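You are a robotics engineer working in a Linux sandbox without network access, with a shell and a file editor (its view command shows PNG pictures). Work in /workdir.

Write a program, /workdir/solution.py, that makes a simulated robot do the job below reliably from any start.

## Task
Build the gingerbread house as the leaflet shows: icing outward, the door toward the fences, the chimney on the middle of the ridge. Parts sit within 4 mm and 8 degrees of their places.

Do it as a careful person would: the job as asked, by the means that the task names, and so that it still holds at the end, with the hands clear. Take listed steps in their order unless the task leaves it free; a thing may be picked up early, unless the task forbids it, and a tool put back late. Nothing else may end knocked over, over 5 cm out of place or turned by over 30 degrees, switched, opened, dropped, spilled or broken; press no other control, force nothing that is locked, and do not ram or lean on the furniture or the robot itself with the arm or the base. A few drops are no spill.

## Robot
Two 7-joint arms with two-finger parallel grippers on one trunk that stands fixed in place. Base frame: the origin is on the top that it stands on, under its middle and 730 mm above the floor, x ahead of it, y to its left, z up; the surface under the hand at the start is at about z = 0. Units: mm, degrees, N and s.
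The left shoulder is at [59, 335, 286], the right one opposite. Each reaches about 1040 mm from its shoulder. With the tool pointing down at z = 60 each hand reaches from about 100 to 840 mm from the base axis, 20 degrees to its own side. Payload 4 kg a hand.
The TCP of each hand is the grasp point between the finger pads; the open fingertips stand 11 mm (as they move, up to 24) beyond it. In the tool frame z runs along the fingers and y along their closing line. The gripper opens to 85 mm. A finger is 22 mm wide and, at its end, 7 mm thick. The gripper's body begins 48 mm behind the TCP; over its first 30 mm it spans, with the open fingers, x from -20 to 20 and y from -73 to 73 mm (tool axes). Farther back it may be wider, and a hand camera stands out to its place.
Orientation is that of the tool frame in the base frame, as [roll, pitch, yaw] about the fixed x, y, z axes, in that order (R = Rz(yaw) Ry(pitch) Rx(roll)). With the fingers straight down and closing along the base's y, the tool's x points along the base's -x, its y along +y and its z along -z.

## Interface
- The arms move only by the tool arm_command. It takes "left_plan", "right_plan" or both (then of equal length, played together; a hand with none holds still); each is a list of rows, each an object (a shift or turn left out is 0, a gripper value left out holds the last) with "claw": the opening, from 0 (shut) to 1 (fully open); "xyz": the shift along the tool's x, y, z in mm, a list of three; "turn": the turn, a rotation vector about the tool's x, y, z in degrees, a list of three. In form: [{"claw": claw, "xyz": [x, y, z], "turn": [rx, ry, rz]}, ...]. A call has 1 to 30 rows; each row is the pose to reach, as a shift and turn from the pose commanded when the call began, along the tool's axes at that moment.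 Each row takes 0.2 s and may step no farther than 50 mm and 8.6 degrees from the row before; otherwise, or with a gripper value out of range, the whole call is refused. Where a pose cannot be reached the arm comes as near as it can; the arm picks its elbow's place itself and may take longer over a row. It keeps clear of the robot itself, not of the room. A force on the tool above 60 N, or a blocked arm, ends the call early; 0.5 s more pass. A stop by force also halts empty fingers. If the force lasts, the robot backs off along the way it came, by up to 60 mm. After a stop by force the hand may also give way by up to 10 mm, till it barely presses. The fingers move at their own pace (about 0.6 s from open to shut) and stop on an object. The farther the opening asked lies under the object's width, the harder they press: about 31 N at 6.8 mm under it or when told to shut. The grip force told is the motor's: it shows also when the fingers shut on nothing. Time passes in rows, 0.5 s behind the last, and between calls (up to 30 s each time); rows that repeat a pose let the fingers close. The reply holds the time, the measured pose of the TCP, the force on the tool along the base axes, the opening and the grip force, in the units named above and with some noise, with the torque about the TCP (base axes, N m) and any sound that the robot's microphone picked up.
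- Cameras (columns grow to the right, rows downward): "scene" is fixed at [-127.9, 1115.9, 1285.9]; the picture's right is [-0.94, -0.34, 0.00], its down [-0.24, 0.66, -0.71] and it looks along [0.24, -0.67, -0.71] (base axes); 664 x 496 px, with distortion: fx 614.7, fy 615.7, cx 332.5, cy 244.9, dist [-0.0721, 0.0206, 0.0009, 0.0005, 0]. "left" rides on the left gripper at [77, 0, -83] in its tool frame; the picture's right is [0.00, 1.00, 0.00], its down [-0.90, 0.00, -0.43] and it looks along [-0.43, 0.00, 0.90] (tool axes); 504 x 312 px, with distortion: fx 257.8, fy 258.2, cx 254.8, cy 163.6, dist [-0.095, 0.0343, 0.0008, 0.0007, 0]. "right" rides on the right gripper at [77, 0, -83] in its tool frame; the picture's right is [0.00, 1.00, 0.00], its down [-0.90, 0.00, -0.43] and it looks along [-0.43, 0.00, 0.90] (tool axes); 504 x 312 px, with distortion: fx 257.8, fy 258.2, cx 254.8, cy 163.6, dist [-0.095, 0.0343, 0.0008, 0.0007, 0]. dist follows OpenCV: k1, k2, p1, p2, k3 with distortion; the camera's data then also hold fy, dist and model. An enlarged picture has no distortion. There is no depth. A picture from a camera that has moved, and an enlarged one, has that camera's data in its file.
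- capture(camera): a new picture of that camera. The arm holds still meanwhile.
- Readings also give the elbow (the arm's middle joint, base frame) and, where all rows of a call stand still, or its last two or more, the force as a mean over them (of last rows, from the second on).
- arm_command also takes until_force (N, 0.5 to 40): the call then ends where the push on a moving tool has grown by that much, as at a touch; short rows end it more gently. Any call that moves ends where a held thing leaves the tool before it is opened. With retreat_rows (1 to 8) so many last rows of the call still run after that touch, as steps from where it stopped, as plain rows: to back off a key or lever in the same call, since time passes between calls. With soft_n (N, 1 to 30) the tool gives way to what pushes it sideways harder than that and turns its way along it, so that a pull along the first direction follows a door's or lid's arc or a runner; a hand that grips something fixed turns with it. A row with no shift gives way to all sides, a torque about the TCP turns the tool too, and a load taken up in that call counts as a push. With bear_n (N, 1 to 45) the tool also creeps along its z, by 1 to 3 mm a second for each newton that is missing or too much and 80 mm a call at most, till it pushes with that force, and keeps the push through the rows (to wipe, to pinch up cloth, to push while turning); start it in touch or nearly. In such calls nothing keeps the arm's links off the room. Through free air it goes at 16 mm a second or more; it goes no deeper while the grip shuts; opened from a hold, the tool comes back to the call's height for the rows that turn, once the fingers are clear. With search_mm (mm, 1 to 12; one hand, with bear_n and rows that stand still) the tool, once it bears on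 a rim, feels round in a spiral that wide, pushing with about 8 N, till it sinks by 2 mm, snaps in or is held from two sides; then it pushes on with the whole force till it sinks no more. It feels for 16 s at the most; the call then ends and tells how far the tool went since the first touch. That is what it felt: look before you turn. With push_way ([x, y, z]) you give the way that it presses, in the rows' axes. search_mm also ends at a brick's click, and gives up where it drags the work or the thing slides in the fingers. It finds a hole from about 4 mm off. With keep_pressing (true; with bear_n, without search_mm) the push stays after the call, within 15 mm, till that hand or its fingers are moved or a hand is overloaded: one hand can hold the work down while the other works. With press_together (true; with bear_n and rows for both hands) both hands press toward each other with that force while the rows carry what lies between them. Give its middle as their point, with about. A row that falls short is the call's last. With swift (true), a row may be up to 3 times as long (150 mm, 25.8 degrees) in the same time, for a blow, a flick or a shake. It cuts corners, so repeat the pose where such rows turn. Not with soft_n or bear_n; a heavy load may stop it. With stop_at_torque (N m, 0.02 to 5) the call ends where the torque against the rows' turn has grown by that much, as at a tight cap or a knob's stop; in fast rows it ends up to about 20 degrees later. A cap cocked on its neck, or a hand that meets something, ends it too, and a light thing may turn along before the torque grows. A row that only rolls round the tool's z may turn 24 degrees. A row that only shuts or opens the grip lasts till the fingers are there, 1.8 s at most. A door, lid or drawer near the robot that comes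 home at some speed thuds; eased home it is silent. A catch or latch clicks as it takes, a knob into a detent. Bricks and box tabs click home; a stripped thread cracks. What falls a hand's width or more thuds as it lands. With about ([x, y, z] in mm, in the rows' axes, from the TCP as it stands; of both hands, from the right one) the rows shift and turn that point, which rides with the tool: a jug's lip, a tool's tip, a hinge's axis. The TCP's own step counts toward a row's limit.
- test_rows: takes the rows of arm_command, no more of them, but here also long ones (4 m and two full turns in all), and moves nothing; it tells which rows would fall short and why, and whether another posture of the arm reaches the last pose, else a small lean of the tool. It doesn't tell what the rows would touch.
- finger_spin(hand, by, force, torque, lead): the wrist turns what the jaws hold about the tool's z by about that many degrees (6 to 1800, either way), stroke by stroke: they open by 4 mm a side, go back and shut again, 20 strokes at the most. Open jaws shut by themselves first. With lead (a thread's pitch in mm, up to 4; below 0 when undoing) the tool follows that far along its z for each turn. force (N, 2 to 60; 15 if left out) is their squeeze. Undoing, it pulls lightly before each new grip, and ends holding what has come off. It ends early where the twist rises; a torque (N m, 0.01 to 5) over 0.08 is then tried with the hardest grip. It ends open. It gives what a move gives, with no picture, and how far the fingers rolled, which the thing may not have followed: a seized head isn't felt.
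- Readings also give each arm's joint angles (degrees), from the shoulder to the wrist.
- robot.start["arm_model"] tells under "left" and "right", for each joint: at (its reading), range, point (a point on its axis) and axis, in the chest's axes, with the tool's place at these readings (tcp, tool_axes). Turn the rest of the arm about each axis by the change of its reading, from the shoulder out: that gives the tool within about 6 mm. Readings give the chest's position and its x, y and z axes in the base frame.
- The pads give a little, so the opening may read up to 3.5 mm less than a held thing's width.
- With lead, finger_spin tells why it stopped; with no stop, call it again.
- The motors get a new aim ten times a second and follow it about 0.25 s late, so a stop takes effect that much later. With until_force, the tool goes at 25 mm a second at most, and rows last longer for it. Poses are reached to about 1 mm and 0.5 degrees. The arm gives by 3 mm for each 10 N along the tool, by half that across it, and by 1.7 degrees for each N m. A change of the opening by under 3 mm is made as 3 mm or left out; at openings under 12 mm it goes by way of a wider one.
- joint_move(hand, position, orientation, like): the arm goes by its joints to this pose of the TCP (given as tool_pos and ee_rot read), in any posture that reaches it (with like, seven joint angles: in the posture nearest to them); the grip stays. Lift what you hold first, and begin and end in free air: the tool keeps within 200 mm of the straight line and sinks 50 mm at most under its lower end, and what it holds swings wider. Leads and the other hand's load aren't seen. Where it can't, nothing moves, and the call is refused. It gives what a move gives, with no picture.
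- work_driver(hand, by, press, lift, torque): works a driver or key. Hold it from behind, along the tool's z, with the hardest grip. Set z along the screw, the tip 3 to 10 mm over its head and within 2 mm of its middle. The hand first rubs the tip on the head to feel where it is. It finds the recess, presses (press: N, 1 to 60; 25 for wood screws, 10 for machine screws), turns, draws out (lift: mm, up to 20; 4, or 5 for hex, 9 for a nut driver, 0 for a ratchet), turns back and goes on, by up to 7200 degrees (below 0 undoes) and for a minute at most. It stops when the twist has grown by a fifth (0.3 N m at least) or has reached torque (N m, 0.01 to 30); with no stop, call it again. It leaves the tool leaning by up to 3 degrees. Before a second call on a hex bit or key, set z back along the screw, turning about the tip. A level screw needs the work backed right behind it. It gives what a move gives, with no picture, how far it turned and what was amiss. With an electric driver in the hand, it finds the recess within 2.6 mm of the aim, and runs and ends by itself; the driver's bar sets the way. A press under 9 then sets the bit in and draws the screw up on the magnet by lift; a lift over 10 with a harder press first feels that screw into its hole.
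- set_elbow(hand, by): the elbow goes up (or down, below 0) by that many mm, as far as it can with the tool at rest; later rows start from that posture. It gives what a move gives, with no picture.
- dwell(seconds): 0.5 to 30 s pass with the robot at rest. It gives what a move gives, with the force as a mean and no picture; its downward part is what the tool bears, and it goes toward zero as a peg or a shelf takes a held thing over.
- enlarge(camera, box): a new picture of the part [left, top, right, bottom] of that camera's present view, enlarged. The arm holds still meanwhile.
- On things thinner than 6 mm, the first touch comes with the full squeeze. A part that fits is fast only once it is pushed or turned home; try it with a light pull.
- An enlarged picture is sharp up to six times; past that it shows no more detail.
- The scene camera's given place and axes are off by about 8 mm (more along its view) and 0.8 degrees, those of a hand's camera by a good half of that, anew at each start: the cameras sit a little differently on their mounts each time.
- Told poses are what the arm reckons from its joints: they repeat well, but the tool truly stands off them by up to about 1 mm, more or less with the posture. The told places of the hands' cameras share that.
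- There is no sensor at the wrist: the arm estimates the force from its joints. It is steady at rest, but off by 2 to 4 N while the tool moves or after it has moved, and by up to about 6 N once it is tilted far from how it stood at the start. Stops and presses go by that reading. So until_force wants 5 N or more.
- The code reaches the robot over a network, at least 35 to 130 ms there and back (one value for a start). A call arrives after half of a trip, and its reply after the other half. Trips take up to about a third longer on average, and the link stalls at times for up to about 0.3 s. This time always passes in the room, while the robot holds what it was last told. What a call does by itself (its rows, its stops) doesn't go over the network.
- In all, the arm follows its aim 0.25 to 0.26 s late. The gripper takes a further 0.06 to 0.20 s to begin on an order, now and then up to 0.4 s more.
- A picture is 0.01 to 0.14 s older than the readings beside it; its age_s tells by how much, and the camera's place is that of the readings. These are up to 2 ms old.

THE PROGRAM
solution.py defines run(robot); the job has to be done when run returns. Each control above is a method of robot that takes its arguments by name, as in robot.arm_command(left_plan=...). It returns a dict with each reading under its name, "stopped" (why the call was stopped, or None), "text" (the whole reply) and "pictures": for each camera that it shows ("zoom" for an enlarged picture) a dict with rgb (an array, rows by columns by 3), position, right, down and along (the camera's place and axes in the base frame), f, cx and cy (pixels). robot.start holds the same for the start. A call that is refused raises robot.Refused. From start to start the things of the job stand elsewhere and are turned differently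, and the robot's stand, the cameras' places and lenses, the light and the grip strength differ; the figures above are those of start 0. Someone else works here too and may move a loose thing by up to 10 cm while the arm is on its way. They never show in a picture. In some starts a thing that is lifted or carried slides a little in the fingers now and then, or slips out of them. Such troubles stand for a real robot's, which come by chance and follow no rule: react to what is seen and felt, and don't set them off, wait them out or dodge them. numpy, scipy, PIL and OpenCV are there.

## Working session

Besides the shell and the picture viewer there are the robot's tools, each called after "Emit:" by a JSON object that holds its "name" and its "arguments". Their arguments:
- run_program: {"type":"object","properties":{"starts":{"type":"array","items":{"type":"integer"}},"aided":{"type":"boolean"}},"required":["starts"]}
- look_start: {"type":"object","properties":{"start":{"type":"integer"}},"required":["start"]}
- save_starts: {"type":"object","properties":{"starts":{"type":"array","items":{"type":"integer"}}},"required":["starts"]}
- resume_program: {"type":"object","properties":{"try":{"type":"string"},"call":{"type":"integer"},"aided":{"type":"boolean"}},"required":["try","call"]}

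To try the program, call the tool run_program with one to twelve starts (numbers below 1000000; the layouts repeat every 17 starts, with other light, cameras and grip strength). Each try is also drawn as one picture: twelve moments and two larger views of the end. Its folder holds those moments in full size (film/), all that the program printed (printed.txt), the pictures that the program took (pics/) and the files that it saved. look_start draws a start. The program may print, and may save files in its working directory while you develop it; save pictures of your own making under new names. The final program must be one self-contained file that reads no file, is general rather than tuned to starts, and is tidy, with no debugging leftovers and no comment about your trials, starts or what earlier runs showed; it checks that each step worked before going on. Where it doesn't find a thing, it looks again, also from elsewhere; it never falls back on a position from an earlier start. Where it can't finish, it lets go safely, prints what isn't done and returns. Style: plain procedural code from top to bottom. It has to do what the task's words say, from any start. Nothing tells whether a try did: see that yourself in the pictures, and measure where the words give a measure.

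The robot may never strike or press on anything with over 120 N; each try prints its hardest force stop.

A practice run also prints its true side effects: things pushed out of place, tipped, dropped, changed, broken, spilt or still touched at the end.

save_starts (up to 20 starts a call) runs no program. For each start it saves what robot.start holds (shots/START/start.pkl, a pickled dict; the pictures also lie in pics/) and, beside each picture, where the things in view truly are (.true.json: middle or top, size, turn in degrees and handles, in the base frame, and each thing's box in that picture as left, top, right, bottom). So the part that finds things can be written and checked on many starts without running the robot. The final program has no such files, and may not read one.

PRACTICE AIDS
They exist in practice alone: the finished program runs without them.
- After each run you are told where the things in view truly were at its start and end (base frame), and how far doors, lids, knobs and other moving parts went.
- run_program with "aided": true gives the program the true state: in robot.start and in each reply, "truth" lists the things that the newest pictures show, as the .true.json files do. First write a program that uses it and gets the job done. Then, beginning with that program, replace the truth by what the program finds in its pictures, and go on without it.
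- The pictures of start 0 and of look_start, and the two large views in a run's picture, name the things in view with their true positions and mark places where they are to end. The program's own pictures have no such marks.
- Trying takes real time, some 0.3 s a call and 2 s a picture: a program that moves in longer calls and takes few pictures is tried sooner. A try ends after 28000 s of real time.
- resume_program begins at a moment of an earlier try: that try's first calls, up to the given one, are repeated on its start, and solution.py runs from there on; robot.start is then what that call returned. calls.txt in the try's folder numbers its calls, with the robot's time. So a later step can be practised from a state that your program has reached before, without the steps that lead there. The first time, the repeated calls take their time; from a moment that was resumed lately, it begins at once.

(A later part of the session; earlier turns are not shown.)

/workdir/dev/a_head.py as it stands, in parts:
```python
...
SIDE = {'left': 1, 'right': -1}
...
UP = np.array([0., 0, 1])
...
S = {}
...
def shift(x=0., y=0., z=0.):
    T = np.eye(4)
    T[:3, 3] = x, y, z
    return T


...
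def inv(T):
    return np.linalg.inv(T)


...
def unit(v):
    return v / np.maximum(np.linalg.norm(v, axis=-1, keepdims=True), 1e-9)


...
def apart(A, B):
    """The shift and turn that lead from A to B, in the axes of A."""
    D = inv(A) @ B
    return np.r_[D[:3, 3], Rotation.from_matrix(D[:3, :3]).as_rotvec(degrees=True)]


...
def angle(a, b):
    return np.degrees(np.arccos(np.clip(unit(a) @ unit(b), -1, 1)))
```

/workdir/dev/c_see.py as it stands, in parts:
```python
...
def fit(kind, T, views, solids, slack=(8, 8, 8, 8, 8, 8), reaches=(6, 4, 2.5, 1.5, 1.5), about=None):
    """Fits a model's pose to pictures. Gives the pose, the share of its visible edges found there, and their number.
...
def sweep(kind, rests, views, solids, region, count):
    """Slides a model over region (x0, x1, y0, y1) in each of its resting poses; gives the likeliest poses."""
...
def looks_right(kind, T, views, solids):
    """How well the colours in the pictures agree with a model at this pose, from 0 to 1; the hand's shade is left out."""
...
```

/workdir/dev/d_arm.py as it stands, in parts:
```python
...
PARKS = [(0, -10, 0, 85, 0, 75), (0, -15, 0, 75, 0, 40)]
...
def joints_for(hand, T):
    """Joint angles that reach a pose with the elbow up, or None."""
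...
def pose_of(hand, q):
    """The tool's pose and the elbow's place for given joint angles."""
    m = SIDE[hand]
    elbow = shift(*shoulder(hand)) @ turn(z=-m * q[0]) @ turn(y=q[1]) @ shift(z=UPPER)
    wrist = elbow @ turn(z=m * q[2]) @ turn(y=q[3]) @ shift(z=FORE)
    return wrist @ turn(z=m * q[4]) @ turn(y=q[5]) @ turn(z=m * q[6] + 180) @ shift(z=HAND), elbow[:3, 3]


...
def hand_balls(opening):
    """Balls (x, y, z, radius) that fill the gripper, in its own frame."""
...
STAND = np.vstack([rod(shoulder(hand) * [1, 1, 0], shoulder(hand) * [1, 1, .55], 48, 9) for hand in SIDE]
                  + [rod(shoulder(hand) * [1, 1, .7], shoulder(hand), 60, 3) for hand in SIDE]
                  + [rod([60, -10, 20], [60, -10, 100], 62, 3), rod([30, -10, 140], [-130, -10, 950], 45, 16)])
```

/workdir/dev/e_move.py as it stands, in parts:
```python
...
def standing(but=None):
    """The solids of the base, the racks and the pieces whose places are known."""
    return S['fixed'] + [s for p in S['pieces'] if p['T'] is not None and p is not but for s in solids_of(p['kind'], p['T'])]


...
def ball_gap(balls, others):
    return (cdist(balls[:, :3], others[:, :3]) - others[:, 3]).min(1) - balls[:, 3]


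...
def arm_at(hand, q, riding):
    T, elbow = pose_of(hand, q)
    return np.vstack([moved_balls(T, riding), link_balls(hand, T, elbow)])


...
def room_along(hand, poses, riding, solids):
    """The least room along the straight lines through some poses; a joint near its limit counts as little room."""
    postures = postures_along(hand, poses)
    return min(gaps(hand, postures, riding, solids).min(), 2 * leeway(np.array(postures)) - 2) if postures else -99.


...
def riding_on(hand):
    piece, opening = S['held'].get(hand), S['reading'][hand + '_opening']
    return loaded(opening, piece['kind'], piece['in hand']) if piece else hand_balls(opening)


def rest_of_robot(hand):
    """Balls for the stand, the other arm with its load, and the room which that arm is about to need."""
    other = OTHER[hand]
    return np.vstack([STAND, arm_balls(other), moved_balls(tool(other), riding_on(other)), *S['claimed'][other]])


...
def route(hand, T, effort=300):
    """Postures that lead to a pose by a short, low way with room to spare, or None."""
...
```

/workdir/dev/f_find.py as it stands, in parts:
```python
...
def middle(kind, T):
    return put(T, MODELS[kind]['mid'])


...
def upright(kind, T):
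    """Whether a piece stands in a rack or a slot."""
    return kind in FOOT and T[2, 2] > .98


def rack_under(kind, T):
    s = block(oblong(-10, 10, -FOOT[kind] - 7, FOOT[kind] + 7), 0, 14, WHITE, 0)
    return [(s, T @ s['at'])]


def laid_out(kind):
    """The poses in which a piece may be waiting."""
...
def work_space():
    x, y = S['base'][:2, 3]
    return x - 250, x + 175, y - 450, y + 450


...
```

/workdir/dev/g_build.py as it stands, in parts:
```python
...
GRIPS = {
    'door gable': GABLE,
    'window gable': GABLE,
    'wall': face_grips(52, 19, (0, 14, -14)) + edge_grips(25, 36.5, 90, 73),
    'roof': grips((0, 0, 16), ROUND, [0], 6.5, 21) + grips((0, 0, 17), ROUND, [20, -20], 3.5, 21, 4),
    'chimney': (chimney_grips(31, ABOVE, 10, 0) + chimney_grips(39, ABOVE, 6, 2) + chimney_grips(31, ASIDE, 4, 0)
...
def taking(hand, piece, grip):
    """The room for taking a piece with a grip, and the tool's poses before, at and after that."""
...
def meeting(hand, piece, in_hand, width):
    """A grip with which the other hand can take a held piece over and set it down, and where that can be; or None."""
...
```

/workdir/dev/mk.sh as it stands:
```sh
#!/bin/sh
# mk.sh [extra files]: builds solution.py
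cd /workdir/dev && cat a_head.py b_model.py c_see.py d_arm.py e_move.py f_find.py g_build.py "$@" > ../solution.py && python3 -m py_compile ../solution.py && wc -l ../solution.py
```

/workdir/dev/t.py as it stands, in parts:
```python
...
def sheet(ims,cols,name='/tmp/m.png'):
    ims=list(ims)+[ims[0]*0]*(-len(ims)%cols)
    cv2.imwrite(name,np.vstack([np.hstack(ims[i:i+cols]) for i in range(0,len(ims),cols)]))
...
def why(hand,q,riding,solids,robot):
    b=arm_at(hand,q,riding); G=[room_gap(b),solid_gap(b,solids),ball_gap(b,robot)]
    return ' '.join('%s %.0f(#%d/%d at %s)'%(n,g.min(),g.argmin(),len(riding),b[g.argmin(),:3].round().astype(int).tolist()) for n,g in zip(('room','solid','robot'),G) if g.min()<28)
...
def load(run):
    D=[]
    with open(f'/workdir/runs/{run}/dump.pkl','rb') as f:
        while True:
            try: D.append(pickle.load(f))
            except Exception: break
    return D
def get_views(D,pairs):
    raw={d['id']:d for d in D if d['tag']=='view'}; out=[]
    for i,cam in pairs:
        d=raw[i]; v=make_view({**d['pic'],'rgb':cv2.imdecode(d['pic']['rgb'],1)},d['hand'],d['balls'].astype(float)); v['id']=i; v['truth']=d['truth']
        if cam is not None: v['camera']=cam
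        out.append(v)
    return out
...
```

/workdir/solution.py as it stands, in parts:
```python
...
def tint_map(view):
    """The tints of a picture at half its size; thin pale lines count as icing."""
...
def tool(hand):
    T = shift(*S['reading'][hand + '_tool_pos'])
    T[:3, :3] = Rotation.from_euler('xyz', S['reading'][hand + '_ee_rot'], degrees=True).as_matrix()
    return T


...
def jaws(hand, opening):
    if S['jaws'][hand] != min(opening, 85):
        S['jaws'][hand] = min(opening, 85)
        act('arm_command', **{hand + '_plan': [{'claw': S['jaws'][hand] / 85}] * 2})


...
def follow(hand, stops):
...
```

```bash
cd /workdir && grep "stock\|likely" runs/029_start192/log.txt | head -22 | cut -c1-150; cd dev; cat > l7.py <<'E'
exec(open('/workdir/dev/t.py').read())
D=load('029_start192')
d=[d for d in D if d['tag']=='fit' and d['name']=='chimney'][-1]
S.update(d['state']); p=[p for p in S['pieces'] if p['kind']=='chimney'][0]; p['T']=d['T']; print('unseen',S['unseen'], middle('chimney',p['T']),p['T'][:3,:3])
S['reading']={h+'_joint angles':[*PARKS[0],0] for h in SIDE}
for hand,g in product(SIDE,GRIPS['chimney']):
    at=p['T']@g['pose']; q=joints_for(hand,at)
    if q is None: continue
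    wide=hand_balls(min(g['width']+16,85))
    r0=room_along(hand,[at],wide,standing(p))
    if r0>0:
        r,poses=taking(hand,p,g)
        print('%.1f %.1f'%(r,r0),hand,'w',g['width'],'lean %.0f tilt %.0f'%(angle(g['pose'][:3,2],-UP),angle(at[:3,2],-UP)),q.round().astype(int),why(hand,q,wide,standing(p),STAND), r>.5 and bool(meeting(hand,p,inv(g['pose']),g['width'])))
E
python3 l7.py | cut -c1-190
```

```text
  98   likely roof ['5.00 [ 217 -265   26]', '4.89 [162 184  26]', '0.33 [436 241  20]', '0.27 [451 247  21]']
  98   likely wall ['1.91 [363 230  49]', '1.11 [132 303  48]', '0.41 [297 185  48]', '0.36 [ 296 -246   49]']
  98   likely door gable ['3.83 [422 240  76]', '0.75 [158 234  76]', '0.62 [158 257  76]', '0.53 [152 293  76]']
  98   likely window gable ['3.52 [ 425 -301   76]', '0.75 [158 234  76]', '0.62 [158 257  76]', '0.53 [152 293  76]']
  98   likely fir ['1.16 [307 290  52]', '0.63 [ 307 -350   52]', '0.46 [152 227  52]', '0.39 [129 222  52]']
  98   likely lamp ['0.84 [ 219 -387   50]', '0.54 [ 221 -392   50]', '0.27 [ 386 -285   50]', '0.00 [ 386 -316   50]']
  98   likely fence ['2.97 [307 180  32]', '2.22 [ 308 -240   32]', '1.79 [307 166  32]', '1.66 [307 194  32]']
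  98   likely chimney ['0.79 [ 401 -303   36]', '0.77 [ 418 -337   21]', '0.66 [ 402 -262   35]', '0.42 [116 344  20]']
  98 stock door gable [422.3 240.   76.3] [-0.2  0.2 -0.2]
  98 stock window gable [ 425.2 -300.6   76.2] [-0.   0.3 -0.2]
  98 stock left wall [131.8 303.   48.5] [ 0.  -0.  -1.3]
  98 stock right wall [362.7 230.3  48.6] [-0.2 -0.1 -0.6]
  98 stock left roof [162.5 184.   25.6] [-0.1 -0.2  9.5]
  98 stock right roof [ 217.2 -265.3   26.2] [-0.5 -1.2  0.2]
  98 stock chimney [ 401.  -303.2   36.4] [  1.6  -2.  119.5]
  98 stock left fir [306.8 289.8  52.5] [-0.   0.1  0.9]
  98 stock right fir [ 307.3 -349.6   52.4] [-0.  -0.  -1.1]
  98 stock lamp [ 218.7 -386.9   50. ] [-0.1  0.   0.1]
  98 stock left fence [307.4 180.1  31.9] [-0.  -0.1  0.1]
  98 stock right fence [ 307.9 -240.2   32.3] [ 0.  -0.   1.3]
 245   likely wall ['0.69 [140 185  36]', '0.53 [128 279  18]', '0.38 [133 271  20]', '0.38 [134 307   5]']
 260   likely wall ['0.54 [115 266  15]', '0.54 [133 270  12]', '0.28 [125 285  13]', '0.07 [116 153  48]']
unseen False [131.79 283.46  17.24] [[ 0.71  0.03 -0.7 ]
 [-0.7   0.03 -0.71]
 [ 0.    1.    0.05]]
-5.7 0.7 left w 47 lean 90 tilt 45 [ 39  48   0 131   2  46   4] room 1(#62/108 at [165, 300, 17]) solid 1(#13/108 at [119, 247, 24]) False
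-5.4 0.4 left w 47 lean 90 tilt 38 [ 39  43   0 137   2  38   4] room 2(#62/108 at [165, 301, 18]) solid 0(#13/108 at [118, 248, 26]) False
-5.6 0.6 left w 47 lean 90 tilt 45 [ 39  48   0 130   2  47   4] room 3(#62/108 at [166, 299, 19]) solid 1(#12/108 at [117, 249, 22]) False
-3.8 0.6 left w 47 lean 90 tilt 38 [ 39  42   0 137   2  39   4] room 5(#62/108 at [166, 299, 20]) solid 1(#12/108 at [117, 249, 24]) False
-4.6 0.9 right w 47 lean 90 tilt 30 [ 68  53   0  85 -46  41 102] room 4(#0/108 at [164, 301, 20]) solid 1(#51/108 at [118, 249, 28]) robot 5(#105/108 at [132, 293, 169]) False
-5.4 0.4 right w 47 lean 90 tilt 38 [ 65  54   0  89 -60  43 117] room 2(#0/108 at [165, 301, 18]) solid 0(#51/108 at [118, 248, 26]) robot 24(#105/108 at [147, 279, 168]) False
-5.7 0.7 right w 47 lean 90 tilt 45 [ 62  57   0  91 -71  47 131] room 1(#0/108 at [165, 300, 17]) solid 1(#51/108 at [119, 247, 24]) False
-5.7 0.7 right w 47 lean 90 tilt 45 [ 62  57   0  91 -71  47 -49] room 1(#62/108 at [165, 300, 17]) solid 1(#13/108 at [119, 247, 24]) False
-5.4 0.4 right w 47 lean 90 tilt 38 [ 65  54   0  89 -60  43 -63] room 2(#62/108 at [165, 301, 18]) solid 0(#13/108 at [118, 248, 26]) False
-4.5 0.9 right w 47 lean 90 tilt 30 [ 68  53   0  85 -46  41 -78] room 4(#62/108 at [164, 301, 20]) solid 1(#13/108 at [118, 249, 28]) False
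-3.9 2.2 right w 47 lean 90 tilt 23 [ 72  53   0  81 -32  43 -94] room 5(#62/108 at [164, 301, 21]) solid 2(#13/108 at [117, 250, 30]) robot 25(#107/108 at [142, 282, 154]) False
-2.2 2.7 right w 47 lean 90 tilt 15 [  76   53    0   76  -20   47 -108] room 7(#62/108 at [163, 302, 22]) solid 3(#12/108 at [114, 252, 26]) robot 10(#107/108 at [129, 295, 154]) False
-3.6 0.9 right w 47 lean 90 tilt 30 [ 68  53   0  86 -46  41 102] room 6(#0/108 at [166, 300, 22]) solid 1(#50/108 at [116, 250, 25]) robot 6(#105/108 at [134, 292, 171]) False
-3.8 0.6 right w 47 lean 90 tilt 38 [ 65  54   0  89 -59  43 117] room 5(#0/108 at [166, 299, 20]) solid 1(#50/108 at [117, 249, 24]) robot 25(#105/108 at [148, 277, 171]) False
-5.6 0.6 right w 47 lean 90 tilt 45 [ 61  56   0  91 -71  47 131] room 3(#0/108 at [166, 299, 19]) solid 1(#50/108 at [117, 249, 22]) False
-5.6 0.6 right w 47 lean 90 tilt 45 [ 61  56   0  91 -71  47 -49] room 3(#62/108 at [166, 299, 19]) solid 1(#12/108 at [117, 249, 22]) False
-3.8 0.6 right w 47 lean 90 tilt 38 [ 65  54   0  89 -59  43 -63] room 5(#62/108 at [166, 299, 20]) solid 1(#12/108 at [117, 249, 24]) False
-3.6 0.9 right w 47 lean 90 tilt 30 [ 68  53   0  86 -46  41 -78] room 6(#62/108 at [166, 300, 22]) solid 1(#12/108 at [116, 250, 25]) False
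-3.2 1.4 right w 47 lean 90 tilt 23 [ 72  52   0  81 -32  43 -94] room 8(#62/108 at [165, 301, 24]) solid 1(#12/108 at [116, 251, 27]) robot 25(#107/108 at [143, 282, 157]) False
-2.7 2.6 right w 47 lean 90 tilt 15 [  76   53    0   76  -20   47 -108] room 9(#62/108 at [164, 302, 25]) solid 3(#12/108 at [115, 251, 28]) robot 10(#107/108 at [130, 294, 157]) False
```

```bash
cd /workdir/dev; cat > l8.py <<'E'
exec(open('/workdir/dev/t.py').read())
D=load('029_start169')
def setup(d):
    S.update(d['state']); S['reading']={}
    for h in SIDE:
        T=S['aim'][h]; q=joints_for(h,T)
        S['reading'].update({h+'_joint angles':q,h+'_tool_pos':T[:3,3],h+'_ee_rot':Rotation.from_matrix(T[:3,:3]).as_euler('xyz',degrees=True),h+'_elbow':pose_of(h,q)[1],h+'_opening':S['jaws'][h]})
def tell(hand,stops):
    a=S['reading'][hand+'_joint angles']
    for b in stops:
        P=np.array([pose_of(hand,q)[0][:3,3] for q in np.linspace(a,b,21)]); u=unit(P[-1]-P[0]); w=P-P[0]
        print('   ',a.round().astype(int),'>',b.round().astype(int),'sag %.0f wide %.0f'%(min(P[0,2],P[-1,2])-P[:,2].min(),np.linalg.norm(w-np.outer(w@u,u),axis=1).max()),'other %.0f'%min(ball_gap(arm_at(hand,q,riding_on(hand)),rest_of_robot(hand)).min() for q in np.linspace(a,b,21))); a=b
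d=[d for d in D if d['tag']=='fit' and 118 in [i for i,_ in d['views']]][0]; setup(d); p=S['held']['left']
for i in range(6):
    g,T=meeting('left',p,p['in hand'],p['width']); st=route('left',T@inv(p['in hand'])); print(middle('chimney',T))
    if st: tell('left',st)
d=[d for d in D if d['tag']=='fit' and 140 in [i for i,_ in d['views']]][0]; setup(d); p=S['held']['left']; S['claimed']={h:[] for h in SIDE}; S['reading']['right_opening']=46
g,_=meeting('left',p,p['in hand'],p['width']); print('taker',p['T'][:3,3])
for gg in GRIPS['chimney']:
    if gg['width']==34.5 and gg['cost']<1:
        st=route('right',p['T']@gg['pose']@shift(z=-60))
        if st: tell('right',st)
E
python3 l8.py | cut -c1-170
```

```text
[ 348.8  -113.13  194.26]
    [ -3  31   0 136  22  43   8] > [  3 -11   0 108 -23  70 -88] sag 0 wide 58 other 40
    [  3 -11   0 108 -23  70 -88] > [ 36  24   0 111 -56  41 -90] sag 0 wide 40 other 40
[ 317.63 -130.2   190.9 ]
    [ -3  31   0 136  22  43   8] > [ -3  23   0 134  19  53  13] sag 0 wide 1 other 33
    [ -3  23   0 134  19  53  13] > [ -1  11   0  87 -47  76 -33] sag 0 wide 77 other 35
    [ -1  11   0  87 -47  76 -33] > [ 38  23   0 125 -92  36 -68] sag 0 wide 71 other 11
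[323.56 -72.21 159.61]
[ 374.38 -108.07  168.13]
    [ -3  31   0 136  22  43   8] > [ 18  10   0  88 -14  87 -76] sag 0 wide 74 other 40
    [ 18  10   0  88 -14  87 -76] > [  34   29    0  105  -51   45 -101] sag 0 wide 21 other 40
[345.26 -81.83 187.64]
    [ -3  31   0 136  22  43   8] > [  3  -5   0 104 -15  81 -32] sag 0 wide 49 other 40
    [  3  -5   0 104 -15  81 -32] > [ 23  30   0 117 -73  55 -70] sag 0 wide 27 other 38
[390.87 -95.61 153.16]
    [ -3  31   0 136  22  43   8] > [ 10  20   0 117  -7  54 -43] sag 0 wide 18 other 35
    [ 10  20   0 117  -7  54 -43] > [ 23   9   0  98 -36  64 -94] sag 0 wide 27 other 40
    [ 23   9   0  98 -36  64 -94] > [ 28  33   0 109 -64  45 -67] sag 0 wide 18 other 40
taker [370.77 -18.32 242.8 ]
    [ 46 -20   0 116   5  53  19] > [ 13   4   0 116 -22  79 -49] sag 0 wide 20 other 40
    [ 13   4   0 116 -22  79 -49] > [ -20   29    0  116  -49  105 -116] sag 0 wide 18 other 40
    [ -20   29    0  116  -49  105 -116] > [ -14   46    0  118  -66   92 -131] sag 0 wide 7 other 37
    [ 46 -20   0 116   5  53  19] > [-14  36   0 117 -67  96  39] sag 52 wide 124 other 37
    [-14  36   0 117 -67  96  39] > [-14  46   0 118 -66  92  49] sag 0 wide 2 other 37
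```

```bash
cd /workdir/dev; cat > l9.py <<'E'
exec(open('/workdir/dev/t.py').read())
D=load(sys.argv[1]); d=[d for d in D if d['tag']=='stock'][0]; S.update(d['state']); V=get_views(D,d['views']); print(S['balance'])
ims=[]
for v in V[1:6:2]+V[7:12:2]:
    ims.append(cv2.resize(v['image'][...,::-1],(400,400)))
for v in V[1:6:2]+V[7:12:2]:
    t=tint_map(v); ims.append(cv2.resize((255*np.clip(t[...,0:1]*[0,.5,1]+t[...,1:2]*[.6,.6,.6]+t[...,2:3]*[1,0,1]+t[...,3:4]*[0,1,0],0,1)).astype(np.uint8),(400,400)))
sheet([ims[i] for i in (0,1,2,6,7,8,3,4,5,9,10,11)],3)
im=cv2.imread('/tmp/m.png'); cv2.imwrite('/tmp/m.png',np.hstack([im[:800],im[800:]])[::1,::1] if 0 else cv2.resize(np.hstack([im[:800],im[800:]]),None,fx=.75,fy=.75))
E
python3 l9.py 029_start192
cat > mkres.py <<'E'
# mkres.py RUN VIEWID BODYFILE: solution.py that carries the dumped state of that moment
exec(open('/workdir/dev/t.py').read())
import base64,zlib,os
D=load(sys.argv[1]); d=[d for d in D if d['tag']=='fit' and int(sys.argv[2]) in [i for i,_ in d['views']]][0]
st={k:v for k,v in d['state'].items() if k!='dice'}
open('/workdir/dev/z_state.py','w').write("\nimport base64 as _b, zlib as _z, pickle as _pp\n_STATE=_pp.loads(_z.decompress(_b.b64decode(%r)))\n"%base64.b64encode(zlib.compress(pickle.dumps(st))))
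os.system('/workdir/dev/mk.sh z_state.py '+sys.argv[3])
E
cat > z_ref.py <<'E'

def run(robot):
    S.update(_STATE); S.update(robot=robot, reading=robot.start, dice=np.random.default_rng(5)); S['aim'] = {h: tool(h) for h in SIDE}; S['claimed'] = {h: [] for h in SIDE}
    p = S['held']['left']; home = {h: np.array(S['reading'][h + '_joint angles']) for h in SIDE}; print(home)
    def go(hand, stops):
        done = []
        for q in stops:
            a = np.array(S['reading'][hand + '_joint angles'])
            try: follow(hand, [q])
            except Hitch as h:
                P = np.array([pose_of(hand, x)[0][:3, 3] for x in np.linspace(a, q, 21)])
                print('REF', hand, a.round(), q.round(), 'sag %.0f' % (min(P[0, 2], P[-1, 2]) - P[:, 2].min()), 'gap %.0f' % min(ball_gap(arm_at(hand, x, riding_on(hand)), rest_of_robot(hand)).min() for x in np.linspace(a, q, 21)), str(h)[:60]); return done, False
            done.append(a)
            if np.abs(np.array(S['reading'][hand + '_joint angles']) - q).max() > 4: print('OFF', hand, q.round(), np.round(S['reading'][hand + '_joint angles']))
        return done, True
    for i in range(14):
        g, T = meeting('left', p, p['in hand'], p['width']); st = route('left', T @ inv(p['in hand']))
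        if not st: print('no route'); continue
        done, ok = go('left', st); print(i, ok, len(st), middle('chimney', T).round())
        if ok:
            jaws('right', 46); st = route('right', T @ g['pose'] @ shift(z=-60))
            if st:
                d2, ok = go('right', st); go('right', d2[::-1])
            else: print('no right route')
        go('left', done[::-1])
E
python3 mkres.py 029_start169 118 z_ref.py; sed -n 287,291p ../runs/029_start169/calls.txt
```

```text
{'left': array([0.99, 1.04, 0.99], dtype=float32), 'right': array([1.  , 1.04, 0.97], dtype=float32)}
1768 ../solution.py
287 493.8 s enlarge
288 495.7 s arm_command
289 497.7 s arm_command
290 503.0 s joint_move
291 508.5 s joint_move
```

View /tmp/m.png

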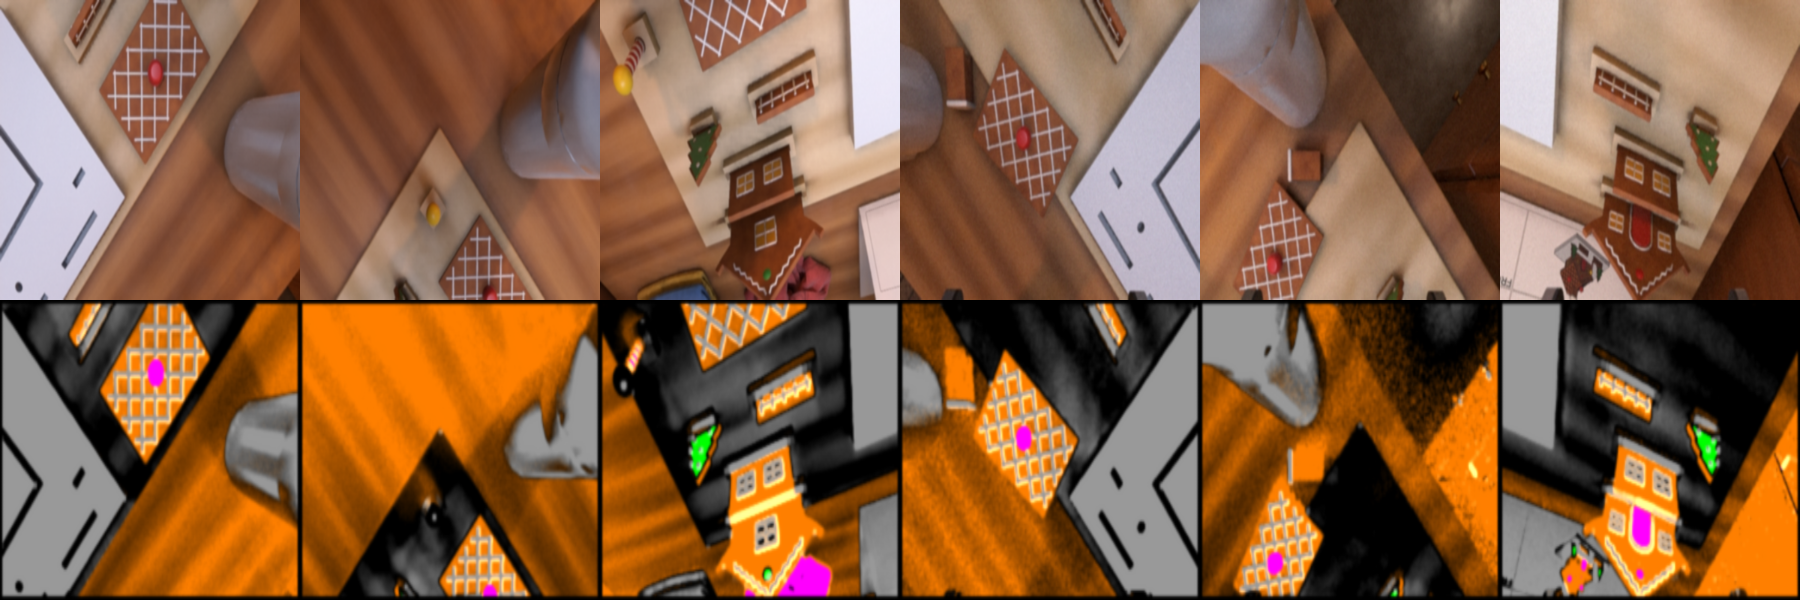

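Emit:
{"name": "resume_program", "arguments": {"try": "029_start169", "call": 289, "aided": true}}

```text
start 169: the program ran to its end; ended at 797 s after 78 calls; force stops 0; side effects: none; picture: runs/030_start169/film.png
truly, at the start (base frame, mm): door gable middle [470.0, 290.0, 76.0], turned -90.0 degrees; window gable middle [472.0, -250.0, 76.0], turned -90.0 degrees; gingerbread wall middle [412.0, 280.0, 49.0], turned -90.0 degrees; gingerbread wall middle [412.0, -240.0, 49.0], turned -90.0 degrees; gingerbread fir middle [357.0, 340.0, 53.0], turned -90.0 degrees; gingerbread fir middle [357.0, -300.0, 53.0], turned -90.0 degrees; gingerbread fence middle [357.0, 230.0, 32.0], turned -90.0 degrees; gingerbread fence middle [357.0, -190.0, 32.0], turned -90.0 degrees; gingerbread roof middle [237.0, 287.0, 25.0], turned 40.0 degrees; gingerbread roof middle [204.0, -209.0, 24.0], turned 168.0 degrees; gingerbread chimney middle [185.0, 427.0, 17.0], turned 155.0 degrees; candy lamp middle [267.0, -335.0, 50.0], turned -90.0 degrees; gingerbread leaflet middle [642.0, 61.0, 133.0], turned -81.0 degrees; slotted base middle [332.0, 20.0, 23.0], turned -90.0 degrees; pastry board middle [357.0, 20.0, 13.0], turned -90.0 degrees; red t-shirt middle [669.0, -267.0, 31.0], its own corners (two of the hem, then the upper outer ends) [[646.0, -296.0, 1.0], [654.0, -232.0, 1.0], [645.0, -180.0, 1.0], [707.0, -306.0, 1.0]], the middle of its top edge [681.0, -245.0, 58.0], 20% lying open
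truly, at the end (base frame, mm): door gable middle [316.0, 20.0, 84.0], turned -90.0 degrees; window gable middle [417.0, 20.0, 84.0], turned 90.0 degrees; gingerbread wall middle [367.0, 76.0, 57.0], turned 180.0 degrees; gingerbread wall middle [367.0, -36.0, 57.0], turned 0.0 degrees; gingerbread fir middle [357.0, 340.0, 53.0], turned -90.0 degrees; gingerbread fir middle [357.0, -300.0, 53.0], turned -90.0 degrees; gingerbread fence middle [357.0, 230.0, 32.0], turned -90.0 degrees; gingerbread fence middle [357.0, -190.0, 32.0], turned -90.0 degrees; gingerbread roof middle [367.0, 64.0, 127.0], turned 90.0 degrees; gingerbread roof middle [367.0, -24.0, 127.0], turned 90.0 degrees; gingerbread chimney middle [154.0, 286.0, 14.0], turned 33.0 degrees; candy lamp middle [267.0, -335.0, 50.0], turned -90.0 degrees; slotted base middle [332.0, 20.0, 23.0], turned -90.0 degrees; pastry board middle [357.0, 20.0, 13.0], turned -90.0 degrees
{'left': array([ -1.5,  32.4,   2.6, 136. ,  21.5,  41.5,   9.5]), 'right': array([-2.2, -9.9, -1.3, 84.8, -0.7, 75.2, 63.7])}
0 True 2 [385. -85. 183.]
OFF left [ 19.  -5.   0. 134. -26.  62. -31.] [ 14.  -5.  -4. 134. -26.  63. -30.]
1 True 2 [ 305. -140.  166.]
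REF left [ -2.  32.   3. 136.  22.  41.  10.] [ 10.   9.   1. 111. -67.  65. -73.] sag 0 gap 40 it found no way there; nothing moved
2 False 2 [ 275. -134.  173.]
3 True 1 [388. 216. 177.]
4 True 2 [ 389. -116.  184.]
5 True 3 [315. -73. 167.]
6 True 3 [ 292. -161.  151.]
7 True 2 [326. -63. 186.]
OFF left [  7.   7.   3. 119.  -9.  82. -55.] [ 10.   7.   7. 120.  -9.  82. -54.]
REF left [ -4.  31.   2. 137.  24.  42.  10.] [ -1.  13.   0. 102. -43.  69. -73.] sag 0 gap 40 it found no way there; nothing moved
8 False 2 [290. -84. 183.]
REF left [ 45.   7.  -3. 112. -45.  70.  -9.] [ 40.  22.   0. 126. -96.  22. -46.] sag 0 gap 34 it found no way there; nothing moved
9 False 2 [368. -93. 160.]
10 True 3 [ 387. -123.  197.]
11 True 2 [ 266. -110.  134.]
12 True 3 [ 319. -104.  194.]
REF left [ 12.  26.   2. 133. -30.  54. -27.] [ -4.  31.   4. 137.  23.  41.  12.] sag 0 gap 40 it slipped out of the fingers
13 True 2 [ 388. -145.  200.]
```

```bash
cd /workdir/dev; cat > z_ref.py <<'E'

def run(robot):
    S.update(_STATE); S.update(robot=robot, reading=robot.start, dice=np.random.default_rng(5)); S['aim'] = {h: tool(h) for h in SIDE}; S['claimed'] = {h: [] for h in SIDE}
    home = np.array(S['reading']['left_joint angles'])
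    def go(q, depth=0):
        a = np.array(S['reading']['left_joint angles']); q = np.array(q, float)
        try:
            follow('left', [q]); print(' ' * depth, 'ok', np.round(S['reading']['left_joint angles']))
        except Hitch as h:
            P = np.array([pose_of('left', x)[0][:3, 3] for x in np.linspace(a, q, 21)]); L = np.linspace(P[0], P[-1], 21)
            print(' ' * depth, 'REF', a.round(), q.round(), 'len %.0f wide %.0f' % (np.linalg.norm(P[0] - P[-1]), np.linalg.norm(P - L, axis=1).max()), P[[0, 10, 20]].round().tolist(), str(h)[:30])
            if depth == 0:
                rows = [apart(S['aim']['left'], pose_of('left', x)[0]) for x in np.linspace(a, q, 21)[1:]]
                print(robot.test_rows(left_plan=[{'xyz': list(d[:3]), 'turn': list(d[3:])} for d in rows])['text'][:300])
            if depth < 3: go((a + q) / 2, depth + 1); go(q, depth + 1)
    go([10, 9, 1, 111, -67, 65, -73]); go(home); go([-1, 13, 0, 102, -43, 69, -73]); go([45, 7, -3, 112, -45, 70, -9]); go([40, 22, 0, 126, -96, 22, -46])
E
python3 mkres.py 029_start169 118 z_ref.py
cat > l10.py <<'E'
exec(open('/workdir/dev/t.py').read())
D=load(sys.argv[1])
for d in [d for d in D if d['tag']=='likely'][:8]:
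    k=d['kind']
    if k not in sys.argv[2:]: continue
    S.update(d['state']); V=get_views(D,d['views']); sol=standing()
    for sc,T in sweep(k,laid_out(k),V,sol,work_space(),14):
        r=upright(k,T); near=sol+(rack_under(k,T) if r else [])
        T2,sh,n=fit(k,T,V,near,(8,8,.5,.5,.5,3) if r else (8,8,6,8,8,8)); print(k,'%.2f'%sc,middle(k,T).round(),middle(k,T2).round(),'share %.2f n %d looks %.2f'%(sh,n,looks_right(k,T2,V,near)))
E
python3 l10.py 029_start192 wall chimney; for r in 020 028 029; do for d in ../runs/${r}_start*; do grep likely $d/log.txt | head -8 | python3 -c "
import sys,re
o=[]
for l in sys.stdin:
    k=l.split('likely ')[1].split(' [')[0]; r=re.findall(r\"'(\d+\.\d\d) \",l); n=2 if k in('roof','wall','fir','fence') else 1
    o.append('%s %s|%s'%(k[:3],r[n-1][:3],r[n][:3] if len(r)>n else '-'))
print('$d'[8:],' '.join(o))"; done; done
```

```text
1759 ../solution.py
wall 0.32 [134. 306.  48.] [132. 303.  48.] share 0.35 n 156 looks 1.00
wall 0.31 [116. 150.  48.] [116. 149.  49.] share 0.04 n 191 looks 1.00
wall 0.30 [296. 186.  48.] [297. 185.  48.] share 0.15 n 391 looks 0.88
wall 0.30 [365. 231.  48.] [363. 230.  49.] share 0.63 n 501 looks 1.00
wall 0.30 [ 152. -384.   48.] [ 153. -384.   48.] share 0.06 n 125 looks 1.00
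wall 0.30 [ 296. -246.   48.] [ 296. -246.   49.] share 0.13 n 474 looks 0.91
wall 0.29 [ 152. -399.   48.] [ 150. -399.   49.] share 0.03 n 142 looks 1.00
wall 0.29 [296. 174.  48.] [297. 173.  48.] share 0.15 n 403 looks 0.88
wall 0.29 [149. 288.  48.] [151. 290.  48.] share 0.17 n 137 looks 1.00
wall 0.29 [149. 276.  48.] [148. 274.  49.] share 0.15 n 164 looks 1.00
wall 0.29 [ 152. -252.   48.] [ 155. -251.   49.] share 0.09 n 142 looks 1.00
wall 0.28 [ 368. -291.   48.] [ 365. -291.   49.] share 0.58 n 492 looks 1.00
wall 0.28 [140. 267.  48.] [141. 267.  49.] share 0.16 n 164 looks 1.00
wall 0.26 [ 155. -210.   48.] [ 158. -210.   49.] share 0.08 n 150 looks 1.00
chimney 0.91 [137. 294.  36.] [139. 290.  36.] share 0.19 n 230 looks 0.00
chimney 0.52 [ 404. -303.   36.] [ 401. -303.   36.] share 0.15 n 373 looks 1.00
chimney 0.47 [113. 342.  19.] [116. 344.  20.] share 0.10 n 152 looks 0.88
chimney 0.47 [ 404. -258.   36.] [ 402. -262.   35.] share 0.16 n 325 looks 0.88
chimney 0.38 [ 416. -333.   19.] [ 418. -337.   21.] share 0.20 n 240 looks 1.00
chimney 0.37 [ 47. 402.  36.] [ 47. 402.  35.] share 0.13 n 67 looks 1.00
chimney 0.36 [107. 315.  36.] [107. 315.  35.] share 0.09 n 164 looks 0.10
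chimney 0.36 [134. 267.  36.] [132. 266.  35.] share 0.10 n 280 looks 0.56
chimney 0.36 [  35. -294.   19.] [  35. -295.   19.] share 0.05 n 82 looks 1.00
chimney 0.36 [ 425. -270.   19.] [ 428. -270.   20.] share 0.15 n 215 looks 1.00
chimney 0.35 [ 422. -315.   19.] [ 421. -316.   19.] share 0.15 n 243 looks 1.00
chimney 0.35 [ 425. -327.   19.] [ 425. -329.   14.] share 0.28 n 234 looks 1.00
chimney 0.33 [ 425. -282.   19.] [ 422. -283.   18.] share 0.20 n 239 looks 1.00
chimney 0.33 [461. -60.  36.] [461. -58.  34.] share 0.15 n 296 looks 0.90
020_start105 roo 4.9|0.2 wal 2.8|0.3 doo 4.3|0.3 win 4.9|0.3 fir 1.6|0.3 lam 1.0|0.0 fen 2.8|1.7 chi 6.0|0.9
020_start113 roo 4.4|0.3 wal 2.4|0.5 doo 4.0|0.4 win 4.4|0.4 fir 1.5|0.0 lam 2.4|0.0 fen 3.0|1.9 chi 5.3|0.7
020_start121 roo 4.8|0.2 wal 3.1|0.4 doo 4.5|0.3 win 4.8|0.3 fir 1.8|0.2 lam 1.2|0.0 fen 2.7|1.6 chi 5.7|0.7
020_start129 roo 4.7|0.2 wal 2.8|0.3 doo 4.2|0.5 win 5.0|0.5 fir 1.5|0.2 lam 1.3|0.0 fen 2.7|1.6 chi 4.1|0.9
020_start137 roo 4.6|0.2 wal 2.8|0.3 doo 4.1|0.2 win 5.0|0.2 fir 1.6|0.2 lam 2.8|0.0 fen 2.4|1.6 chi 6.1|0.8
020_start145 roo 5.1|0.2 wal 3.3|0.4 doo 4.7|0.3 win 4.8|0.3 fir 1.9|0.3 lam 0.8|0.0 fen 2.6|1.8 chi 5.5|1.0
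020_start153 roo 4.8|0.3 wal 2.5|0.4 doo 4.1|0.4 win 5.0|0.4 fir 1.4|0.2 lam 1.9|0.0 fen 2.9|1.8 chi 4.4|1.2
020_start169 roo 4.4|0.2 wal 3.4|0.4 doo 4.7|0.3 win 4.9|0.3 fir 2.0|0.4 lam 2.7|0.0 fen 2.9|1.8 chi 4.0|0.8
020_start73 roo 4.4|0.2 wal 2.8|0.9 doo 4.4|0.7 win 4.7|0.7 fir 1.6|0.3 lam 3.1|0.0 fen 2.9|2.3 chi 4.0|2.0
020_start81 roo 5.1|0.2 wal 2.9|0.5 doo 4.4|0.3 win 4.8|0.3 fir 1.5|0.2 lam 2.1|0.0 fen 2.5|1.7 chi 5.5|1.1
020_start89 roo 4.9|0.2 wal 3.0|0.4 doo 5.0|0.3 win 5.0|0.3 fir 2.0|0.6 lam 2.1|0.0 fen 2.4|1.7 chi 6.7|0.8
020_start97 roo 4.9|0.2 wal 3.1|0.3 doo 4.6|0.2 win 5.2|0.2 fir 1.6|0.2 lam 3.2|0.0 fen 3.5|2.0 chi 5.7|0.3
028_start107 roo 5.1|0.3 wal 2.8|0.5 doo 4.3|0.5 win 4.4|0.5 fir 1.5|0.4 lam 1.5|0.0 fen 3.2|2.0 chi 4.5|0.7
028_start121 roo 4.5|0.2 wal 3.5|0.4 doo 4.6|0.2 win 5.0|0.2 fir 1.7|0.2 lam 2.3|0.0 fen 3.1|1.7 chi 5.9|3.2
028_start169 roo 4.7|0.4 wal 3.5|0.4 doo 4.6|0.3 win 5.2|0.3 fir 1.8|0.4 lam 2.7|0.0 fen 3.1|1.7 chi 3.6|1.0
028_start170 roo 5.4|0.4 wal 3.2|0.4 doo 4.7|0.4 win 5.1|0.4 fir 1.6|0.6 lam 1.3|0.0 fen 2.7|1.5 chi 4.4|1.4
028_start180 roo 4.6|0.2 wal 3.3|0.6 doo 4.6|0.5 win 4.8|0.5 fir 1.5|0.3 lam 3.3|0.0 fen 3.1|1.6 chi 4.0|0.7
028_start182 roo 4.9|0.2 wal 3.4|0.4 doo 4.7|0.2 win 5.0|0.2 fir 1.8|0.2 lam 1.1|0.0 fen 2.3|1.2 chi 5.8|0.4
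028_start184 roo 5.3|0.2 wal 2.8|0.6 doo 4.2|0.4 win 4.5|0.4 fir 1.4|0.2 lam 2.3|0.0 fen 3.5|2.0 chi 5.0|0.9
028_start188 roo 3.9|0.3 wal 3.0|0.5 doo 4.5|0.2 win 4.6|0.2 fir 1.6|0.3 lam 2.9|0.0 fen 2.5|1.7 chi 6.3|0.4
028_start194 roo 3.6|0.6 wal 3.2|0.5 doo 4.5|0.3 win 4.9|0.3 fir 1.6|0.4 lam 2.9|0.0 fen 2.4|1.7 chi 6.2|0.8
028_start73 roo 5.0|0.2 wal 2.9|0.4 doo 4.5|0.9 win 4.7|0.9 fir 1.6|0.3 lam 3.5|0.0 fen 3.5|2.3 chi 4.0|0.8
028_start90 roo 4.7|0.2 wal 2.7|0.9 doo 4.1|0.6 win 4.7|0.6 fir 1.2|0.3 lam 1.6|0.0 fen 2.8|2.0 chi 3.6|0.5
028_start97 roo 5.1|0.2 wal 3.0|0.3 doo 4.6|0.2 win 5.1|0.2 fir 1.7|0.2 lam 3.1|0.0 fen 3.1|1.9 chi 5.6|0.2
029_start169 roo 4.6|0.5 wal 3.5|0.4 doo 4.6|0.3 win 5.2|0.3 fir 1.9|0.4 lam 3.0|0.0 fen 3.1|1.8 chi 3.8|0.8
029_start186 roo 4.5|0.1 wal 2.7|0.4 doo 4.2|0.3 win 5.2|0.3 fir 1.5|0.3 lam 2.2|0.0 fen 2.6|1.6 chi 4.1|0.7
029_start187 roo 3.8|0.4 wal 2.0|0.3 doo 4.6|0.4 win 4.1|0.4 fir 1.2|0.2 lam 1.9|0.0 fen 2.8|1.8 chi 4.3|1.4
029_start192 roo 4.8|0.3 wal 1.1|0.4 doo 3.8|0.7 win 3.5|0.7 fir 0.6|0.4 lam 0.8|0.5 fen 2.2|1.7 chi 0.7|0.7
029_start197 roo 3.5|0.2 wal 1.5|0.6 doo 2.9|0.4 win 4.9|0.4 fir 0.9|0.4 lam 2.4|0.0 fen 2.6|1.6 chi 3.3|0.7
029_start203 roo 4.1|0.2 wal 2.8|0.2 doo 4.3|0.4 win 5.0|0.4 fir 1.6|0.4 lam 0.7|0.0 fen 2.8|1.7 chi 3.8|0.8
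029_start209 roo 3.6|0.3 wal 2.2|0.4 doo 3.7|0.5 win 4.5|0.5 fir 1.1|0.3 lam 0.5|0.0 fen 2.4|1.5 chi 3.9|0.7
029_start73 roo 4.1|0.3 wal 2.9|1.0 doo 4.5|0.7 win 4.8|0.7 fir 1.6|0.3 lam 3.4|0.0 fen 3.6|2.4 chi 3.9|0.8
```

Emit:
{"name": "resume_program", "arguments": {"try": "029_start169", "call": 289, "aided": true}}

```text
start 169: the program ran to its end; ended at 526 s after 17 calls; force stops 0; side effects: ginger chimney is still touched; picture: runs/031_start169/film.png
truly, at the start (base frame, mm): door gable middle [470.0, 290.0, 76.0], turned -90.0 degrees; window gable middle [472.0, -250.0, 76.0], turned -90.0 degrees; gingerbread wall middle [412.0, 280.0, 49.0], turned -90.0 degrees; gingerbread wall middle [412.0, -240.0, 49.0], turned -90.0 degrees; gingerbread fir middle [357.0, 340.0, 53.0], turned -90.0 degrees; gingerbread fir middle [357.0, -300.0, 53.0], turned -90.0 degrees; gingerbread fence middle [357.0, 230.0, 32.0], turned -90.0 degrees; gingerbread fence middle [357.0, -190.0, 32.0], turned -90.0 degrees; gingerbread roof middle [237.0, 287.0, 25.0], turned 40.0 degrees; gingerbread roof middle [204.0, -209.0, 24.0], turned 168.0 degrees; gingerbread chimney middle [185.0, 427.0, 17.0], turned 155.0 degrees; candy lamp middle [267.0, -335.0, 50.0], turned -90.0 degrees; gingerbread leaflet middle [642.0, 61.0, 133.0], turned -81.0 degrees; slotted base middle [332.0, 20.0, 23.0], turned -90.0 degrees; pastry board middle [357.0, 20.0, 13.0], turned -90.0 degrees; red t-shirt middle [669.0, -267.0, 31.0], its own corners (two of the hem, then the upper outer ends) [[646.0, -296.0, 1.0], [654.0, -232.0, 1.0], [645.0, -180.0, 1.0], [707.0, -306.0, 1.0]], the middle of its top edge [681.0, -245.0, 58.0], 20% lying open
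truly, at the end (base frame, mm): door gable middle [316.0, 20.0, 84.0], turned -90.0 degrees; window gable middle [417.0, 20.0, 84.0], turned 90.0 degrees; gingerbread wall middle [367.0, -36.0, 57.0], turned 0.0 degrees; gingerbread fir middle [357.0, -300.0, 53.0], turned -90.0 degrees; gingerbread fence middle [357.0, -190.0, 32.0], turned -90.0 degrees; gingerbread roof middle [367.0, 64.0, 127.0], turned 90.0 degrees; gingerbread roof middle [367.0, -24.0, 127.0], turned 90.0 degrees; gingerbread chimney middle [363.0, -93.0, 159.0], turned -53.0 degrees; candy lamp middle [267.0, -335.0, 50.0], turned -90.0 degrees; slotted base middle [332.0, 20.0, 23.0], turned -90.0 degrees; pastry board middle [357.0, 20.0, 13.0], turned -90.0 degrees; gingerbread leaflet middle [642.0, 61.0, 133.0], turned -81.0 degrees; red t-shirt middle [669.0, -267.0, 31.0], its own corners (two of the hem, then the upper outer ends) [[646.0, -296.0, 1.0], [654.0, -232.0, 1.0], [645.0, -180.0, 1.0], [707.0, -306.0, 1.0]], the middle of its top edge [681.0, -245.0, 58.0], 20% lying open
 REF [ -2.  32.   3. 136.  22.  42.  10.] [ 10.   9.   1. 111. -67.  65. -73.] len 555 wide 88 [[203.0, 420.0, 70.0], [311.0, 224.0, 140.0], [411.0, 12.0, 384.0]] it found no way there; nothing
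every row is in reach
  ok [  4.  21.   1. 123. -22.  53. -32.]
  ok [  7.   9.  -2. 111. -67.  64. -73.]
 REF [  7.   9.  -2. 111. -67.  64. -73.] [ -2.  32.   3. 136.  22.  42.  10.] len 555 wide 88 [[411.0, 12.0, 384.0], [312.0, 223.0, 140.0], [203.0, 420.0, 70.0]] it found no way there; nothing
every row is in reach
  ok [  3.  20.   1. 124. -23.  53. -31.]
  ok [ -2.  32.   3. 136.  21.  42.  10.]
 REF [ -2.  32.   3. 136.  21.  42.  10.] [ -1.  13.   0. 102. -43.  69. -73.] len 455 wide 66 [[202.0, 421.0, 71.0], [332.0, 296.0, 134.0], [454.0, 139.0, 325.0]] it found no way there; nothing
every row is in reach
  ok [ -1.  22.   2. 119. -11.  55. -31.]
  ok [ -0.  13.   1. 102. -43.  69. -73.]
 ok [ 42.   7.  -6. 112. -45.  70.  -9.]
 REF [ 42.   7.  -6. 112. -45.  70.  -9.] [ 40.  22.   0. 126. -96.  22. -46.] len 281 wide 74 [[122.0, -45.0, 321.0], [230.0, -125.0, 277.0], [359.0, -71.0, 173.0]] it found no way there; nothing
every row is in reach
  ok [ 40.  15.  -3. 119. -71.  46. -27.]
  ok [ 41.  22.   1. 126. -97.  23. -45.]
```

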